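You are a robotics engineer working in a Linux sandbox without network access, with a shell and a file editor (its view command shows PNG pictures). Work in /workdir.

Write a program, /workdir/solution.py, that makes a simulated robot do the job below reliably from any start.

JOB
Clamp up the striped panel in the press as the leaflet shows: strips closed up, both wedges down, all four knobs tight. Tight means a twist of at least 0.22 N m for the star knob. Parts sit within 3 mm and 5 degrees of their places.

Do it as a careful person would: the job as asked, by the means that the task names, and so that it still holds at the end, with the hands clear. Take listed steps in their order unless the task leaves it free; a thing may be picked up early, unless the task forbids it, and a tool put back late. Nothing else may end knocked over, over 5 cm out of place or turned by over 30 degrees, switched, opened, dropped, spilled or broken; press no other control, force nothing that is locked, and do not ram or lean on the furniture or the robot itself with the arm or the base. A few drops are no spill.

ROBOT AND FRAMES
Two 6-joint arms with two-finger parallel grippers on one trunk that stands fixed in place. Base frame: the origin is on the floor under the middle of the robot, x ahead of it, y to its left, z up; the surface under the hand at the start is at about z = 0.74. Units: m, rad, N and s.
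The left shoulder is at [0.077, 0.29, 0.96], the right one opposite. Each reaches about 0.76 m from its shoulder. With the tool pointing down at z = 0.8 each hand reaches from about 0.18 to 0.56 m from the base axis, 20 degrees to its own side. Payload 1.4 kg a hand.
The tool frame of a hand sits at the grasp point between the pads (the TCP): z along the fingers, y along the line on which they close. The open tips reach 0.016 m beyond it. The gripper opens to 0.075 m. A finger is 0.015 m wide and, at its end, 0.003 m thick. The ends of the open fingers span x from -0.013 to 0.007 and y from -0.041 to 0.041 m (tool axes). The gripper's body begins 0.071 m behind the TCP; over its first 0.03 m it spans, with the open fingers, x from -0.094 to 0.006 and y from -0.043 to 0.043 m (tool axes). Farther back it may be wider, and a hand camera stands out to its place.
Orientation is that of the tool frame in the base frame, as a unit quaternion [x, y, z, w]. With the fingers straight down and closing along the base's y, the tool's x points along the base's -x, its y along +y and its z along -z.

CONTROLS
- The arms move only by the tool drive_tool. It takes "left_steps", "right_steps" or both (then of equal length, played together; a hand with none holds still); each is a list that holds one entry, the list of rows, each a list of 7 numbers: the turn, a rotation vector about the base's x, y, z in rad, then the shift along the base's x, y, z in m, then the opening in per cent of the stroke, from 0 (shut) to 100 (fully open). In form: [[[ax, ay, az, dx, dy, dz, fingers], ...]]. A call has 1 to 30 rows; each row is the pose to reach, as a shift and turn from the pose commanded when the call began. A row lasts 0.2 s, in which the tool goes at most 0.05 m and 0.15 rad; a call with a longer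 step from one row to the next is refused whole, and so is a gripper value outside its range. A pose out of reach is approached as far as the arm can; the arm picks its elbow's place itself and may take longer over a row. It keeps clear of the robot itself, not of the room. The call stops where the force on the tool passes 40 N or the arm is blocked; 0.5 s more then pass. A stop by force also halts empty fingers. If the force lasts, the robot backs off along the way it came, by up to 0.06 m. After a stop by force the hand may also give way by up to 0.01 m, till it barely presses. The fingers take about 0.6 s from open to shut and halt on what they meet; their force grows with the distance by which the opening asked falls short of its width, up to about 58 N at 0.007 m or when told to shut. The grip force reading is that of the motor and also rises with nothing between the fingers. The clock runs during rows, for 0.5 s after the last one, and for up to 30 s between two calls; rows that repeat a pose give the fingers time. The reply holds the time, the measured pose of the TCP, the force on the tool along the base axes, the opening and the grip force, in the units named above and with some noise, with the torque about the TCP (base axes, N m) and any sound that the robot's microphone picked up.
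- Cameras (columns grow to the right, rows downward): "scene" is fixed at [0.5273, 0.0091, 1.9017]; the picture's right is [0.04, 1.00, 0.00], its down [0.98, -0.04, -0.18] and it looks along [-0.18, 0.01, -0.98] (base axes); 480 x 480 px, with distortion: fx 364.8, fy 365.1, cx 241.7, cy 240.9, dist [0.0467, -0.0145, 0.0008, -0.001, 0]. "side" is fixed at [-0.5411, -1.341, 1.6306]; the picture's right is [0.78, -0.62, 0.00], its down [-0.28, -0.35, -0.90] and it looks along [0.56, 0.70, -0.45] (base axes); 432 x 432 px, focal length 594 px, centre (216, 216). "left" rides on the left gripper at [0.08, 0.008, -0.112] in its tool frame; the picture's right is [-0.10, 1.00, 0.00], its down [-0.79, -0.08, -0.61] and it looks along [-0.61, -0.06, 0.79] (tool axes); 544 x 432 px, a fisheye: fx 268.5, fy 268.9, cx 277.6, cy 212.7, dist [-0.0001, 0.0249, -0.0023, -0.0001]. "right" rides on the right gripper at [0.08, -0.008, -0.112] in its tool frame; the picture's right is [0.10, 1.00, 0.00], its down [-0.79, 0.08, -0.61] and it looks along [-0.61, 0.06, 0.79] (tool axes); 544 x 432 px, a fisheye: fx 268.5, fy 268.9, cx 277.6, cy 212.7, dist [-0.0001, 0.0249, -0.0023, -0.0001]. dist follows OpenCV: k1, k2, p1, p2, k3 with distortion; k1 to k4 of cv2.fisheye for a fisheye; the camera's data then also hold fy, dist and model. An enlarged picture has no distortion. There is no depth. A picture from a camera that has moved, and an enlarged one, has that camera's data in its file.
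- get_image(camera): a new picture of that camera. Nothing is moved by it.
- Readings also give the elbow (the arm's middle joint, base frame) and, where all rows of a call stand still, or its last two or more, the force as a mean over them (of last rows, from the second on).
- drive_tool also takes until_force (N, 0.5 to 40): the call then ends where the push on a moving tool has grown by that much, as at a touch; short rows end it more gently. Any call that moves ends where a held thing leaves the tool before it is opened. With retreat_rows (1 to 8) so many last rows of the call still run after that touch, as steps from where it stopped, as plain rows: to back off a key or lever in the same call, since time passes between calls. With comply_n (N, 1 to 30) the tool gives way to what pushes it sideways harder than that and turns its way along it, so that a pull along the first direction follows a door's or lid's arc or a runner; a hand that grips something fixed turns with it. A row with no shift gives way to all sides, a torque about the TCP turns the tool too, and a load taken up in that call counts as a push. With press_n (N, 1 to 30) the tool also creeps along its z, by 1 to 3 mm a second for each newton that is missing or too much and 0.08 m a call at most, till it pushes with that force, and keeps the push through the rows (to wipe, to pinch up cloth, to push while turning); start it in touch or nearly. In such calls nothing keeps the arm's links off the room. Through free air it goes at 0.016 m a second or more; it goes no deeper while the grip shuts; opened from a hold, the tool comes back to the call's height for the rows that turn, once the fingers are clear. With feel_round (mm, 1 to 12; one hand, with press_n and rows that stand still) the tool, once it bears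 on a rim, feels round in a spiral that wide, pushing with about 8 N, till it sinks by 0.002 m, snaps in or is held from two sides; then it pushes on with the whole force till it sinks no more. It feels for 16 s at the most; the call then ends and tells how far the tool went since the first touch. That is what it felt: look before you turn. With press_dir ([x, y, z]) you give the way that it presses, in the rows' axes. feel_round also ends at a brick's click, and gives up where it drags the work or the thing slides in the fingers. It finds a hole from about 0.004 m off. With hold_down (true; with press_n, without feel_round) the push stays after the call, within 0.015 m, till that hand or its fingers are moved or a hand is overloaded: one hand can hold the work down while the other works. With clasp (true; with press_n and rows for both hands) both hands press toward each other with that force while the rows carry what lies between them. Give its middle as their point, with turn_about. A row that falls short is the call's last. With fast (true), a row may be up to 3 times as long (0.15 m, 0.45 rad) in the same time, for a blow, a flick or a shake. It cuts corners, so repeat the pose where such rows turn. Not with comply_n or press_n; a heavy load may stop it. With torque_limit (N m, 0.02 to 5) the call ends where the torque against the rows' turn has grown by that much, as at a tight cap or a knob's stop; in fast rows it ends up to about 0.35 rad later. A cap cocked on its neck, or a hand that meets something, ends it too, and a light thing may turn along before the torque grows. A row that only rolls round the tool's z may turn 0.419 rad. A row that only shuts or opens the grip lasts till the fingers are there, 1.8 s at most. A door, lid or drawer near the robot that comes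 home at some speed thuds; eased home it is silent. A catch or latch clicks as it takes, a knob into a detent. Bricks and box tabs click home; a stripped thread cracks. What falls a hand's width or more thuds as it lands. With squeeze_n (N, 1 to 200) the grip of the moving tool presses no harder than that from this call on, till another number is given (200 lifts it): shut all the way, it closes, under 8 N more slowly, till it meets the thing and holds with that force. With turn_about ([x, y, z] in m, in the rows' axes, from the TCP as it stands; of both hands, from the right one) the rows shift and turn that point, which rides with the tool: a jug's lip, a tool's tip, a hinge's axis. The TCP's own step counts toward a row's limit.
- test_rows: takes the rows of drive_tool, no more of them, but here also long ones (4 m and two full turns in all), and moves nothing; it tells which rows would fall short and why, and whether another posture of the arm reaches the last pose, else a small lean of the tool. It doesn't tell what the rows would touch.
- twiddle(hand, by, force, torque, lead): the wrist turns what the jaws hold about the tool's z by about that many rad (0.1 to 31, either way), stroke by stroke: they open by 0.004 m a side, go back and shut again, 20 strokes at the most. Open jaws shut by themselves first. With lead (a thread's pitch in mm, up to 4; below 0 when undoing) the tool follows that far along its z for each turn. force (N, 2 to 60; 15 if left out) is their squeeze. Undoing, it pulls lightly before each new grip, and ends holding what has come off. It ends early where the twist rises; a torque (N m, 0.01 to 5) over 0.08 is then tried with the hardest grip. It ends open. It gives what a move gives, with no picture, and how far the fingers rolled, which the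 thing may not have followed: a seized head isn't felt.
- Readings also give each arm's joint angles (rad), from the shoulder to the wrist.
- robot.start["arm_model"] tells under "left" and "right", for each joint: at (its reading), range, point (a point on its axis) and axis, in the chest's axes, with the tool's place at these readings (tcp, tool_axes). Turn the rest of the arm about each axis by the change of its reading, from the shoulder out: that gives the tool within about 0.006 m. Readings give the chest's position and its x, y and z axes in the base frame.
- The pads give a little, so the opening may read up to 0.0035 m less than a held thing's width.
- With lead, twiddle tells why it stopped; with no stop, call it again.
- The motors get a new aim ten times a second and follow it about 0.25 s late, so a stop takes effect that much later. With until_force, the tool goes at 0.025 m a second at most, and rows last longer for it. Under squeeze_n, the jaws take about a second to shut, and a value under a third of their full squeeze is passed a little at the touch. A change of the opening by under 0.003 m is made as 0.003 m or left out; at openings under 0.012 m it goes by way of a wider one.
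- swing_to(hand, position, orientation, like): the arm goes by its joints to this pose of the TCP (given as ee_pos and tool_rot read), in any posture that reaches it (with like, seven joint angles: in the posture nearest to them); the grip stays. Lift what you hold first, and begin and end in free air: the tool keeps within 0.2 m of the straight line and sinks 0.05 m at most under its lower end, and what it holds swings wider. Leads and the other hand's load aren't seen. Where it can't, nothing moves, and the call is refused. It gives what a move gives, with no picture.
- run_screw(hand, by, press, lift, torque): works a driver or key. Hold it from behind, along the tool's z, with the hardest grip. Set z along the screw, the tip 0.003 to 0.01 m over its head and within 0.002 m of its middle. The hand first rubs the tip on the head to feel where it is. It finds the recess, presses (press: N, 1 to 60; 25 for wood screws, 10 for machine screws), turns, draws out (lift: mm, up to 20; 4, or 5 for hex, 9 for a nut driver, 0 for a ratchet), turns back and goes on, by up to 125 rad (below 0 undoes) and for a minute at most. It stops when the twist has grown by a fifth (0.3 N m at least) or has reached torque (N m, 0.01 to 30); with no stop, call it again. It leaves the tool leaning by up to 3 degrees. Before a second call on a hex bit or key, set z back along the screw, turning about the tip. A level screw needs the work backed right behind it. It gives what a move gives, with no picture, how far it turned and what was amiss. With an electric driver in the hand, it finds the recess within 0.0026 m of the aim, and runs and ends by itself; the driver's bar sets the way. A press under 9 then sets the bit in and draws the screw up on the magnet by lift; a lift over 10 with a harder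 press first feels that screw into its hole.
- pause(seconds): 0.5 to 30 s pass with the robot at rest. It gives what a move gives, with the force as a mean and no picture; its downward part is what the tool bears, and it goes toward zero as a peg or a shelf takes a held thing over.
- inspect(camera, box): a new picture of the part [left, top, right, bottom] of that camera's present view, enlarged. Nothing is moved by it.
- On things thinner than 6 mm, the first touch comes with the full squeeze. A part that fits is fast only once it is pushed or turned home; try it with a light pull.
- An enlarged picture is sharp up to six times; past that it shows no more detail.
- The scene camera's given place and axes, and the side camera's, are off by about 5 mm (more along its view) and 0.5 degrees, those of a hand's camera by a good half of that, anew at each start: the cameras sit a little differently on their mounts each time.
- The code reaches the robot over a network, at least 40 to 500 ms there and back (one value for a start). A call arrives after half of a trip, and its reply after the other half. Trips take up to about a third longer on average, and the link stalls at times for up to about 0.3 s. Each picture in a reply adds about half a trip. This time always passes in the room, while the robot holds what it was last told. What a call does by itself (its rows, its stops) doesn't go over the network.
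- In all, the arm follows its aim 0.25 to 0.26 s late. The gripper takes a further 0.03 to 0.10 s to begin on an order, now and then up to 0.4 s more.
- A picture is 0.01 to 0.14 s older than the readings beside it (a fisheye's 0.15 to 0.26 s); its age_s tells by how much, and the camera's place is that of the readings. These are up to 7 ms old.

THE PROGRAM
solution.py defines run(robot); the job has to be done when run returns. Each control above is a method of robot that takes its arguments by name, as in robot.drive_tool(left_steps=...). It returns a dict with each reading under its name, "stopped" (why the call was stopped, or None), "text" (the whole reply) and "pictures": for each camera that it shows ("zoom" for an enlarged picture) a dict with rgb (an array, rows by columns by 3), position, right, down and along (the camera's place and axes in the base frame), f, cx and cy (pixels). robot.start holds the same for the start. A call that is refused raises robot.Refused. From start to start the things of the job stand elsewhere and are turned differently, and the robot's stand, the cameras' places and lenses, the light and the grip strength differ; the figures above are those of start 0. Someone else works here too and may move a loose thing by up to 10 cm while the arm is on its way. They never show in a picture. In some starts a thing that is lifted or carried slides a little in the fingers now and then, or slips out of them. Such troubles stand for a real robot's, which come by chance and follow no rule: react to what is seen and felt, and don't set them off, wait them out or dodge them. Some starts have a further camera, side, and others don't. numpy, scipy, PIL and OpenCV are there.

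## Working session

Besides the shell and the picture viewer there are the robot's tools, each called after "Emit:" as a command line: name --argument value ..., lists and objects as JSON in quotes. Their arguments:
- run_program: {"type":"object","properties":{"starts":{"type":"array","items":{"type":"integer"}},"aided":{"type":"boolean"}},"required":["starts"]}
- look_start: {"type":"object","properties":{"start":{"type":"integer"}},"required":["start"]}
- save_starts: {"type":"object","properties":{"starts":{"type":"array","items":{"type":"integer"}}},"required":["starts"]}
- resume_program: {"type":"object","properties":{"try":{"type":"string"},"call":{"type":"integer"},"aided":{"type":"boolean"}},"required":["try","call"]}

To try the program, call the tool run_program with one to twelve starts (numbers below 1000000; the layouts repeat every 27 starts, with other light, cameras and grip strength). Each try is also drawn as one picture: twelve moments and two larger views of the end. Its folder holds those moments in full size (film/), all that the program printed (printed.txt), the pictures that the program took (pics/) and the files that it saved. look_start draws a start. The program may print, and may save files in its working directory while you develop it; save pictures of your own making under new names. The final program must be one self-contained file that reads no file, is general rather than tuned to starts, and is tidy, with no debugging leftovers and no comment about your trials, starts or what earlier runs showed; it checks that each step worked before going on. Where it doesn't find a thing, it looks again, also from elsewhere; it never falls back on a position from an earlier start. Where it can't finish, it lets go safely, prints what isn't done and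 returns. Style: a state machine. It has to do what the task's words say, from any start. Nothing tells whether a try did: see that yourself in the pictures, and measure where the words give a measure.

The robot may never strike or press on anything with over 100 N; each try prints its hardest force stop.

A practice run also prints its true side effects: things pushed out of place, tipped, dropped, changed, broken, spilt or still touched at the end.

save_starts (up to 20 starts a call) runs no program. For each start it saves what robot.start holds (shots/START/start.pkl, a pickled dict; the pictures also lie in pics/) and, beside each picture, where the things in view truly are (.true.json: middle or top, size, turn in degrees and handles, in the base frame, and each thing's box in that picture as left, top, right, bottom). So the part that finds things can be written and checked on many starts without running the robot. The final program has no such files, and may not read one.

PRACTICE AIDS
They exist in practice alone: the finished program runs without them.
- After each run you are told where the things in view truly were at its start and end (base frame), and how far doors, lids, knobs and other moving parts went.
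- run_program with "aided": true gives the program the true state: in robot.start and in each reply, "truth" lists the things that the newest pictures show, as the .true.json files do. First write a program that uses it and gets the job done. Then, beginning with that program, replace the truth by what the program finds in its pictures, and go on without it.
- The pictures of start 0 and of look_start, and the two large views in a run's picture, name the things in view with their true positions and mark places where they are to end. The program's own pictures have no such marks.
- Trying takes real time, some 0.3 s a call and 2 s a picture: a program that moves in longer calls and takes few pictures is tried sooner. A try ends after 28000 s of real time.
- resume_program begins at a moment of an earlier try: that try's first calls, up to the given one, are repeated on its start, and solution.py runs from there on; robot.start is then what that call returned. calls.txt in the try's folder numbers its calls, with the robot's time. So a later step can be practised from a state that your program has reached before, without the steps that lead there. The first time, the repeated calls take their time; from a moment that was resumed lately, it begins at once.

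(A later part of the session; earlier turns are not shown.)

```bash
cd /workdir; cat tmp/halt.txt; wc -l src/*.py; cat src/h_job.py
```

```text
SET_BAR
   338 src/a_base.py
    68 src/b_kin.py
   206 src/c_fit.py
   283 src/d_hand.py
     9 src/e_dev.py
   301 src/e_survey.py
   689 src/f_cell.py
   398 src/h_job.py
   171 src/k_run.py
  2463 total


# ---------------------------------------------------------------- the steps of the job

# From the fence toward the robot: each strip's kind, the width of its top and its turn (a wide ash has its groove at -y).
PANEL = [("wide ash", 0.036, -1), ("narrow walnut", 0.020, -1), ("narrow ash", 0.026, -1), ("wide walnut", 0.028, -1),
         ("narrow ash", 0.026, -1), ("narrow walnut", 0.020, -1), ("wide ash", 0.036, 1)]
STRIP_X = FENCE_X - np.cumsum([width for _, width, _ in PANEL]) + [width / 2 for _, width, _ in PANEL]
PANEL_END_X = FENCE_X - sum(width for _, width, _ in PANEL)
# How far short of its place each strip is left until the wedges go in, and by how much more it may be.
SHORT = [(0.008, 0.004)] * 4 + [(0.007, 0.002), (0.005, 0.0012), (0.0032, 0.0006)]
WEDGE_X, WEDGE_DOWN, WEDGE_SLOPE, WEDGE_PLAY, WEDGE_OPEN = -0.0986, 0.0243, 0.007 / 0.045, 0.0007, 0.044
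BLOCK_X, BLOCK_TOP = -0.1085, 0.047
THREAD_START, LEAD = 0.0772, 0.00125 / (2 * np.pi)
KNOB_GRIP, KNOB_OPEN, TURN_STEP = np.array([0, 0, 0.0155]), 0.052, 0.125
FREE_RUN, TIGHT = 34.0, 0.37


class Press(Cell):
    """The things that can be done at the press, each checked through a hand's camera."""

    def __init__(self, robot):
        super().__init__(robot)
        self.placed = []

    def spare(self, kind):
        """The parts of that kind that may be used next: one that was left lying in the press goes before all others."""
        things = [thing for thing in self.things if thing.kind == kind and thing not in self.placed]
        return [thing for thing in things if thing.off_bench] or things

    def in_press(self, kind):
        return [thing for thing in self.placed if thing.kind.endswith(kind)]

    @staticmethod
    def sits(thing, goal, shift, turn):
        """Whether the thing's top lies that near to where it belongs, along and about the goal's axes."""
        top = Pose(thing.shape.high[2] * Z)
        off = top.twist_to(goal.inv @ thing.pose @ top)
        note("SITS", thing.kind, np.round(off * 1e3, 1).tolist())  #D
        return np.all(np.abs(off) <= np.r_[shift, turn])

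    def accept(self, thing, goal, shift, turn):
        if not self.sits(thing, goal, shift, turn):
            raise Trouble(f"the {thing.kind} does not sit right")
        self.placed.append(thing)

    def calibrate(self, hand):
        """Find the fingers in the camera's picture, then look at the press from three sides."""
        hand.find_fingers()
        for heading, lean, x, y in ((-0.5, 0.3, -0.03, 0.06), (0.3, 0.6, 0.0, 0.0), (-1.4, 0.45, -0.07, 0.05)):
            pose = pad_pose(self.press.pose((x, y * hand.side, 0.16)), heading * hand.side, lean)
            inward = unit((shoulder(hand.side) - pose.p) * [1, 1, 0])
            for tool in (pose.shifted(back * inward) for back in np.arange(0, 0.08, 0.01)):
                if (q := hand.solve(tool)) is not None and q[2] > STRETCHED + 0.1:
                    self.travel(hand, tool)
                    self.look(hand)
                    break

    def misplaced(self):
        """Look over the finished work from both sides, and name the parts that are off their places."""
        press, off = self.press.pose, set()
        for hand in self.handiest():
            stands = (pad_pose(press((x, 0.07 * hand.side, 0.13)), -0.5 * hand.side, lean) for x in (-0.06, -0.09) for lean in (0.45, 0.3, 0.6))
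            tool = next((tool for tool in stands if self.reaches(hand, tool)), None)
            if tool is None:
                continue
            self.travel(hand, tool)
            wedge = self.in_press("wedge")[hand.side > 0]
            with suppress(Trouble):
                self.sight_wedge(hand, wedge, 0.002)
            if not self.sits(wedge, self.wedge_place(hand.side), [0.003, 0.003, 0.004], [0.09] * 3):
                off.add(wedge.kind)
            off |= {thing.kind for thing, item in self.look(hand)[1].items() if thing in self.placed and item.seen > 50 and item.agree < 0.3}
        return sorted(off)

    # ---- strips

    def lay_strip(self, k):
        """Lay the strip on the runners, short of its place: its near end goes in first, against the side rail."""
        kind, _, way = PANEL[k]
        x = min(STRIP_X[k] - (0.017 if k == len(PANEL) - 1 else 0.025), -0.04)
        hand, goal = self.fetch(self.spare(kind), self.press.pose @ Pose.flat(x, 0, RUNNER_TOP, way * np.pi / 2))
        strip = hand.held
        near = unit(((goal @ hand.grasp.inv).R[:, 0]) * [1, 1, 0])
        dipped = goal.nudged(np.r_[0.002 * Z, 0.07 * np.cross(Z, near)], goal.p + 0.068 * near)
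        above = dipped.shifted(0.022 * Z - 0.004 * near)
        for push in (0.003, 0.005, 0.007):
            self.hover(hand, above)
            poses = [dipped.shifted(-0.004 * near), dipped.shifted(push * near), dipped.shifted(push * near), goal.shifted(push * near)]
            hand.move(*[pose @ hand.grasp.inv for pose in poses], step=0.004, learn=0)
            if (hand.tool @ hand.grasp).p[2] < goal.p[2] + 0.008:
                break
            note("RELAY")  #D
            hand.move(above @ hand.grasp.inv, learn=0)
        else:
            raise Trouble("a strip does not go down between the rails")
        self.release(hand, 0.006)
        strip.pose = goal
        self.rise(hand, 0.04)
        self.measure(hand, strip, lying(0.002, 0.01))
        self.accept(strip, goal, [0.008, 0.01, 0.003], [0.12, 0.03, 0.08])

    def get_behind(self, k):
        """Bring both fingertips over the runners behind the strip; gives the hand, its pose there and with the strip home."""
        strip, press = self.placed[k], self.press.pose
        point = np.array([STRIP_X[k] - PANEL[k][1] / 2 - 0.012, 0, RUNNER_TOP + 0.0135])
        stands = ((hand, press @ pad_pose(point, 0, lean)) for lean in (0.35, 0.5, 0.62) for hand in self.handiest())
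        hand, home = next(((hand, home) for hand, home in stands if self.reaches(hand, home.shifted(0.01 * X))), (None, None))
        if hand is None:
            raise Trouble("no hand reaches the fence")
        back = STRIP_X[k] - strip.shape.high[1] - press.inv(strip.pose(strip.shape.corners))[:, 0].min()
        start = home.shifted(-(max(back, 0) + 0.008) * press.R[:, 0])
        hand.opening = 0.05
        self.travel(hand, start.shifted(0.03 * Z))
        return hand, start, home

    def strip_place(self, k, short=0.0):
        press = self.press.pose
        return press @ Pose.flat(STRIP_X[k] - short, 0, RUNNER_TOP, np.sign(wrap(self.placed[k].pose.yaw - press.yaw)) * np.pi / 2)

    def sight_strips(self, hand, k, short):
        """Measure the strip, which should lie about that far short of its place and have pushed on those ahead."""
        for j, strip in enumerate(self.placed[:k + 1]):
            strip.pose = self.strip_place(j, short if j == k else min(short, self.slack(j).mean()))
        self.measure(hand, strip, lying(0.003, 0.01))
        note("strip", k, "short", short * 1e3, "slack", self.slack(k) * 1e3, np.array([self.slack(j).mean() for j in range(k)]) * 1e3)  #D
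        return self.slack(k)

    def close_strip(self, k):
        """Push the strip onto those ahead in short strokes; the panel's last way to the fence is left to the wedges."""
        hand, start, home = self.get_behind(k)
        self.measure(hand, self.placed[k], loose(0.0015, [0.02, 0.015, 0.01]))
        if not self.sits(self.placed[k], self.strip_place(k, self.slack(k).mean()), [0.004, 0.003, 0.0035], [0.15, 0.025, 0.08]):
            return False
        hand.move(start)
        ahead, (short, leeway) = self.press.pose.R[:, 0], SHORT[k]
        aim, drag = home.shifted(-(short + 0.0035) * ahead), 0.2 * sum(strip.weight for strip in self.placed[:k])
        for stroke in range(20):
            hand.move(aim, step=0.006, force=np.r_[drag * ahead, 0, 0, 0], learn=0)
            felt = max((home.p - hand.tool.p) @ ahead, 0)
            hand.move(aim.shifted(-0.012 * ahead), step=0.012, learn=0)
            slack = self.sight_strips(hand, k, felt)
            if slack.max() < short + leeway:
                break
            steps = np.maximum(0.7 * (slack - short), -0.0005)
            skew_by = np.clip((steps[0] - steps[1]) / 0.08, -0.012, 0.012)
            advance = np.clip(steps.mean(), 0, leeway + (0.0004 if stroke else -0.0006))
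            aim = aim.nudged(np.r_[advance * ahead, skew_by * Z], aim(PAD))
        self.rise(hand, 0.04)
        return self.sight_strips(hand, k, slack.mean()).max() < short + leeway + 0.001

    def slack(self, k):
        """How far the strip lies short of its place, at the right and at the left wedge."""
        ends = self.press.pose.inv(self.placed[k].pose(np.outer([-1, 1], SLOT_Y * X)))
        return STRIP_X[k] - ends[np.argsort(ends[:, 1]), 0]

    # ---- wedges

    def wedge_place(self, side, above=0.0):
        """A wedge's pose against its block, that far above its place."""
        return self.press.pose @ Pose((WEDGE_X - WEDGE_SLOPE * above, side * SLOT_Y, WEDGE_DOWN + above))

    def wedge_height(self, wedge):
        return wedge.pose(wedge.shape.high * Z)[2] - wedge.shape.high[2] - BENCH - WEDGE_DOWN

    def sight_wedge(self, hand, wedge, doubt):
        """Measure how far the wedge stands above its place."""
        spread = loose([0.0002, 0.001, doubt], [0.015, 0.003, 0.004])
        spread[:3, 2] -= WEDGE_SLOPE * doubt * self.press.pose.R[:, 0]
        self.measure(hand, wedge, spread, hand.box_round(wedge.middle, 180))
        note("  WT", self.wedge_height(wedge) * 1e3, [round(t["centre"][2] * 1e3 - 785.5, 1) for t in self.robot.last.get("truth", []) if "wedge" in t["name"] and abs(t["centre"][1] - wedge.pose.p[1]) < 0.04 and t["centre"][2] > 0.77], self.wedge_place(1, self.wedge_height(wedge)).twist_to(wedge.pose)[[0, 3, 4, 5]] * 1e3)  #D
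        return self.wedge_height(wedge)

    def set_wedge(self, side):
        """Hang the wedge's thin end into its slot and lower it along the block: if it fell, it would drive itself too deep."""
        def slack():
            return np.clip(self.slack(len(PANEL) - 1)[int(side > 0)], 0.0015, 0.0036)

        hand, _ = self.fetch(self.spare("wedge"), self.wedge_place(side, 0.005))
        wedge = hand.held
        entry = self.press.pose @ Pose(((BLOCK_X + PANEL_END_X - slack()) / 2 - 0.0035, side * SLOT_Y, PANEL_TOP + 0.004))
        self.hover(hand, entry.shifted(0.012 * Z), CLOSE)
        drift = np.zeros(3)
        for attempt in range(10):
            aim = entry.shifted(-drift)
            if attempt:
                hand.move(aim.shifted(0.012 * Z) @ hand.grasp.inv, step=0.006, learn=0)
            hand.move(aim @ hand.grasp.inv, step=0.004, learn=0)
            self.look(hand, zoom=CLOSE)
            miss = ((hand.tool @ hand.grasp).p - entry.p) * [1, 1, 0]
            drift += 0.6 * miss
            note("  wedge miss", miss * 1e3, (hand.tool @ hand.grasp).twist_to(entry)[2:] * 1e3, "SLACK", self.slack(6) * 1e3)  #D
            if np.abs(miss).max() < 0.0008 + 0.0002 * attempt:
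                aim = aim.shifted(-0.014 * Z)
                hand.move(aim @ hand.grasp.inv, step=0.004, learn=0)
                self.look(hand, zoom=CLOSE)
                note("  wedge in", self.press.pose.inv((hand.tool @ hand.grasp).p) * 1e3, "SLACK", self.slack(6) * 1e3)  #D
                if (hand.tool @ hand.grasp).p[2] < BENCH + BLOCK_TOP - 0.003:
                    break
        else:
            raise Trouble("a wedge does not enter its slot")
        seat = self.wedge_place(side, (slack() - WEDGE_PLAY) / WEDGE_SLOPE)
        for _ in range(3):
            above = (hand.tool @ hand.grasp).p[2] - seat.p[2]
            if above > 0.0045:
                hand.carry_on((0.003 - above) * Z)
                note("  wedge on", above * 1e3, (seat.inv @ hand.tool @ hand.grasp).p * 1e3)  #D
        note("  wedge low", (seat.inv @ hand.tool @ hand.grasp).p * 1e3, "SLACK", self.slack(6) * 1e3, "seat", (seat.p[2] - BENCH - WEDGE_DOWN) * 1e3, "turn", seat.twist_to(hand.tool @ hand.grasp)[3:] * 1e3)  #D
        self.release(hand, 0.008)
        wedge.pose, wedge.settled = seat, True
        for attempt in range(4):
            self.rise(hand, 0.025)
            place = self.wedge_place(side, self.sight_wedge(hand, wedge, 0.004))
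            note("  wedge stands", self.wedge_height(wedge) * 1e3, "SLACK", self.slack(6) * 1e3)  #D
            leeway = 1 if self.wedge_height(wedge) > 0.003 else 1.6
            if self.sits(wedge, place, [0.003, 0.0015 * leeway, 0.003], [0.055 * leeway, 0.1, 0.06]) or attempt == 3:
                break
            hand = self.straighten(wedge, place)
            wedge.pose = place
        self.accept(wedge, place, [0.003, 0.003, 0.003], [0.09, 0.1, 0.08])

    def straighten(self, wedge, place):
        """Shut the fingers on a loose wedge's flanks, which brings it into line with them, and let go; gives the hand."""
        stands = ((hand, place @ pad_pose(0.042 * Z, 0, lean)) for hand in self.handiest() for lean in LEANS[:6])
        hand, tool = next(((hand, tool) for hand, tool in stands
                           if self.reaches(hand, tool) and self.clearance(tool, WEDGE_OPEN, ignore=[wedge]) > 0.001), (None, None))
        if hand is None:
            raise Trouble("no hand can straighten a wedge")
        hand.opening = WEDGE_OPEN
        self.travel(hand, tool.shifted(0.022 * Z))
        self.look(hand)
        hand.move(tool.shifted(0.008 * Z))
        hand.arrive(tool, tool.shifted(0.008 * Z))
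        hand.set_opening(0)
        hand.set_opening(WEDGE_OPEN)
        return hand

    def tap_wedge(self, wedge, height):
        """Tap the wedge down with the fingertips, a little deeper each time, until it stands no higher than that."""
        top = wedge.pose((0.001, 0, 0.045))
        poses = [Pose(top, tool_axes(heading, lean)) @ Pose((0, 0, -0.0155)) for lean in (0.45, 0.3, 0.15, 0) for heading in (0, -0.4, 0.4)]
        hand, tool = next(((hand, tool) for tool in poses for hand in self.handiest()
                           if self.reaches(hand, tool) and hand.can_push(tool, np.r_[-15 * Z, 0, 0, 0])), (None, None))
        if hand is None:
            raise Trouble("no hand can tap a wedge")
        hand.opening = 0.016
        self.travel(hand, tool.shifted(0.016 * Z))
        first = now = self.sight_wedge(hand, wedge, 0.003)
        depth = -0.001
        while now > height:
            if depth > first - now + 0.04:
                raise Trouble("a wedge does not go down")
            hand.move(tool.shifted(-depth * Z), tool.shifted(-depth * Z), tool.shifted((0.016 + now - first) * Z), step=0.008, learn=0)
            before, now = now, self.sight_wedge(hand, wedge, 0.0015)
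            note("  tap", depth * 1e3, "->", now * 1e3, self.press.pose.inv(wedge.pose.p)[:2] * 1e3)  #D
            depth += np.clip(0.3 * now, 0.0007, 0.002) * (1 if before - now < 0.002 else 0.5)
        self.rise(hand, 0.02)

    def settle_panel(self):
        """With the wedges down, the strips lie at their places for good."""
        for k, strip in enumerate(self.placed[:len(PANEL)]):
            strip.pose, strip.settled = self.strip_place(k, 0.0007), True

    # ---- bars and knobs

    def slip_over_studs(self, hand, on_top, holes):
        """Lower the held thing's holes over the studs; if it stays on top, lift it and try a little to one side."""
        def sunk():
            return (on_top(holes) - (hand.tool @ hand.grasp)(holes))[:, 2].min()

        self.hover(hand, on_top.shifted(0.012 * Z), CLOSE)
        drift = np.zeros(3)
        for attempt in range(16):
            wanted = on_top.shifted(min(attempt // 2, 5) * 0.0002 * RANDOM.normal(size=3) * [1, 1, 0])
            aim = wanted.shifted(-drift)
            hand.move(*[aim.shifted(h * Z) @ hand.grasp.inv for h in (0.004, -0.009)], step=0.003, learn=0)
            drift += 0.35 * ((hand.tool @ hand.grasp).p - wanted.p) * [1, 1, 0]
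            note("  sunk", sunk() * 1e3, hand.force)  #D
            if sunk() > 0.0035:
                self.look(hand, zoom=CLOSE)
                note("  seen", sunk() * 1e3)  #D
                if sunk() > 0.004:
                    return
            hand.move(aim.shifted(0.012 * Z) @ hand.grasp.inv, step=0.004, learn=0)
            self.look(hand, zoom=CLOSE)
        raise Trouble(f"the {hand.held.kind} does not go over the stud")

    def set_bar(self, side):
        hand, goal = self.fetch(self.spare("bar"), self.press.pose @ Pose.flat(0, side * STUD_Y, PANEL_TOP))
        bar = hand.held
        self.slip_over_studs(hand, goal.shifted((STUD_TOP - PANEL_TOP) * Z), np.outer([-1, 1], STUD_X * X))
        hand.move(goal.shifted(0.003 * Z) @ hand.grasp.inv, step=0.004, learn=0)
        self.release(hand, 0.008)
        bar.pose = goal
        self.rise(hand, 0.04)
        self.measure(hand, bar, loose([0.001, 0.001, 0.003], [0.02, 0.02, 0.005]))
        self.accept(bar, goal, [0.004, 0.003, 0.005], [0.1, 0.04, 0.03])
        bar.pose, bar.settled = goal, True

    def start_knob(self, stud):
        hand, goal = self.fetch(self.spare("knob"), self.press.pose @ Pose(stud + THREAD_START * Z))
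        knob = hand.held
        self.slip_over_studs(hand, goal.shifted((STUD_TOP - THREAD_START) * Z), np.zeros((1, 3)))
        hand.follow([hand.q], learn=0)
        self.release(hand, 0.012)
        knob.pose = Pose.flat(*goal.p, knob.pose.yaw)
        self.rise(hand, 0.03)
        self.measure(hand, knob, loose([0.0007, 0.0007, 0.002], [0.02, 0.02, 0.3]), CLOSE)
        self.accept(knob, Pose.flat(*goal.p, knob.pose.yaw), [0.003, 0.003, 0.0035], [0.12, 0.12, 1])
        knob.pose, knob.stud, knob.settled = Pose.flat(*goal.p, knob.pose.yaw), goal.p, True

    def widest_stroke(self, knob):
        """The hand, its lean and its longest clockwise run of headings round the knob."""
        point = np.r_[knob.stud[:2], BENCH + BAR_TOP] + KNOB_GRIP

        def elbow(hand, tool):
            """The elbow's bend at that pose, or 0 where the hand does not fit."""
            q = hand.solve(tool, 0.03)
            fits = (q is not None and hand.solve(tool.shifted(0.02 * Z), 0.02) is not None and hand.trunk_gap(q) > 0.008
                    and self.clearance(tool, KNOB_OPEN, ignore=[knob], beyond=0.006) > 0.004)
            return q[2] if fits else 0

        options = []
        for hand in self.hands:
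            headings = bearing(hand.side, point) + np.arange(15, -16, -1) * TURN_STEP
            for lean in LEANS:
                bends = np.array([elbow(hand, pad_pose(point, heading, lean)) for heading in headings])
                for least, worth in ((0.75, 1), (0.6, 0.65), (0.45, 0.3)):
                    ends = np.flatnonzero(np.diff(np.r_[0, bends > least, 0])).reshape(-1, 2)
                    worth *= (1 - 0.4 * abs(lean)) * (1 - 0.1 * hand.parked)
                    options += [((b - a - 1) * worth, hand, lean, headings[a:b]) for a, b in ends if b - a > 2]
        if not options:
            raise Trouble("no hand can turn a knob")
        note("STROKES", [(round(o[0], 1), o[1].name, o[2], len(o[3])) for o in sorted(options, key=lambda o: -o[0])[:2]])  #D
        return max(options, key=lambda option: option[0])[1:]

    def sight_knob(self, hand, knob, tool):
        """Look at the knob from over the tool's pose; gives how much higher it stands than its turns have brought it."""
        counted = knob.pose = Pose.flat(*knob.stud[:2], max(knob.stud[2] - knob.turned * LEAD, BENCH + BAR_TOP), knob.pose.yaw)
        for height in (0.02, 0.035):
            self.travel(hand, self.raised(hand, tool, height) or tool.shifted(0.02 * Z))
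            if self.look(hand, {knob: np.diag([0, 0, 0.0015, 0, 0, 0.3])[:, [2, 5]]}, CLOSE)[1][knob].found:
                break
        behind = knob.pose.p[2] - counted.p[2]
        note("knob turned", knob.turned, "seen higher by", behind * 1e3, height)  #D
        knob.pose = Pose.flat(*counted.p, knob.pose.yaw)
        return behind

    def twist_knob(self, hand, knob, tools):
        """Turn the gripped knob through the tool's poses and give the twist, in N m, that is felt at the end."""
        path, before = [hand.solve(tool, -0.04) for tool in tools], hand.tool
        try:
            hand.follow(path + path[-1:] * 3, force=np.r_[-2 * Z, 0, 0, 0], ramp=min(len(path), 2), learn=0)
        finally:
            turned = -np.unwrap([0] + [before.twist_to(tool)[5] for tool in tools[:-1] + [hand.tool]])[-1]
            knob.turned, knob.pose = knob.turned + turned, knob.pose.nudged(np.r_[0, 0, 0, 0, 0, -turned])
            knob.pose.p[2] = max(knob.stud[2] - knob.turned * LEAD, BENCH + BAR_TOP)
        return (hand.moment + np.cross(hand.tool.p - knob.pose.p, hand.force))[2]

    def screw(self, knob, until=np.inf):
        """Turn the knob in strokes until it has made that many rad or is tight; small steps near its seat."""
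        hand, lean, headings = self.widest_stroke(knob)

        def tools(headings):
            return [pad_pose(knob.pose(KNOB_GRIP), heading, lean) for heading in headings]

        def swing(first, last):
            run = headings[min(first, last):max(first, last) + 1][::1 if last > first else -1]
            path = [hand.solve(tool, -0.04) for tool in tools(run)]
            hand.follow(path + path[-1:] * 3, learn=0)

        at, tight, hand.opening = len(headings) // 2, 0, KNOB_OPEN
        middle, = tools([headings[at]])
        self.sight_knob(hand, knob, middle)
        hand.move(middle.shifted(0.008 * Z), step=0.005)
        hand.arrive(middle, middle.shifted(0.008 * Z))
        while knob.turned < min(until, 2 * FREE_RUN) and tight < 2:
            swing(at, 0)
            hand.set_opening(0)
            if abs(hand.width - KNOB_WIDTH + 0.0015) > 0.005:
                raise Trouble("the fingers missed a knob")
            at = 0
            while at + 1 < len(headings) and knob.turned < until and tight < 2:
                free = (FREE_RUN - knob.turned) / TURN_STEP if knob.twist < 0.15 else 0
                steps = int(max(free + 1, 3 if knob.twist < 0.15 else 2 if knob.twist < TIGHT else 1))
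                felt = self.twist_knob(hand, knob, tools(headings[at + 1:at + 1 + steps]))
                if free > 0:
                    knob.drag.append(felt)
                at, knob.twist = min(at + steps, len(headings) - 1), felt - np.clip(np.median(knob.drag), 0, 0.15)
                tight = tight + 1 + (knob.twist >= 1.5 * TIGHT) if knob.twist >= TIGHT else 0
                note("  twist", round(knob.turned, 2), round(felt, 2), round(knob.twist, 2), hand.force)  #D
            hand.set_opening(KNOB_OPEN)
        swing(at, len(headings) // 2)
        behind = self.sight_knob(hand, knob, tools([headings[len(headings) // 2]])[0])
        if behind > 0.003:
            knob.turned = max(knob.turned - behind / LEAD, 0)
            raise Trouble("a knob does not come down")
        return tight >= 2
```

```bash
cd /workdir; grep -v -E 'guess|^move|still|^CALL|^look|grasp change|twist' runs/088_start459/notes.txt | cut -c1-200 | grep -n -i -E 'GROOVE|ratio|state|close|trouble|s6|s0' | head -100
```

```text
1:STATE SURVEY 0 0.0
4:STATE CALIBRATE 11 3.9
9:STATE CALIBRATE 21 39.9
14:STATE LAY_STRIP 34 72.2
21:GROOVE 1 0.15 110 [121.31 132.94 139.25 142.59 149.43] 11.122 [0.51 0.35 0.74]
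22:  ratio 0.9734
26:GROOVE 1 0.15 110 [158.04 113.85 100.35 117.36 187.32] -1.4892 [0.43 0.44 0.74]
27:  ratio 0.5883
38:STATE CLOSE_STRIP 64 132.7
47:STATE LAY_STRIP 82 173.2
57:STATE CLOSE_STRIP 102 215.8
64:STATE LAY_STRIP 118 252.4
75:STATE CLOSE_STRIP 137 286.6
82:STATE LAY_STRIP 149 307.4
92:STATE CLOSE_STRIP 166 338.8
99:STATE LAY_STRIP 179 360.1
110:STATE CLOSE_STRIP 199 401.3
115:TROUBLE a strip does not close up
116:STATE RECOVER 202 408.2
117:STATE SURVEY 206 413.5
120:STATE LAY_STRIP 220 425.3
134:STATE CLOSE_STRIP 242 476.0
145:STATE LAY_STRIP 261 502.9
156:STATE CLOSE_STRIP 281 543.9
173:STATE LAY_STRIP 314 588.7
180:GROOVE 1 0.15 110 [148.42 168.42 159.21 136.93 108.91] 0.5924 [0.43 0.44 0.73]
181:  ratio 1.0675
202:STATE CLOSE_STRIP 355 669.6
247:TROUBLE a strip does not close up
248:STATE RECOVER 449 789.6
249:STATE SURVEY 452 792.8
252:STATE LAY_STRIP 465 803.7
259:TROUBLE the fingers missed the wide ash
260:STATE RECOVER 475 875.3
261:STATE SURVEY 478 877.7
264:STATE LAY_STRIP 490 889.6
281:GROOVE -1 0.15 110 [40.76 42.   33.64 27.01 56.28] 0.3531 [ 0.43 -0.26  0.74]
282:  ratio 0.5912
292:STATE CLOSE_STRIP 532 995.8
301:STATE SET_WEDGE 547 1019.4
329:STATE SET_WEDGE 600 1115.7
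348:STATE DRIVE_WEDGES 633 1172.9
350:STATE SET_BAR 634 1172.9
```

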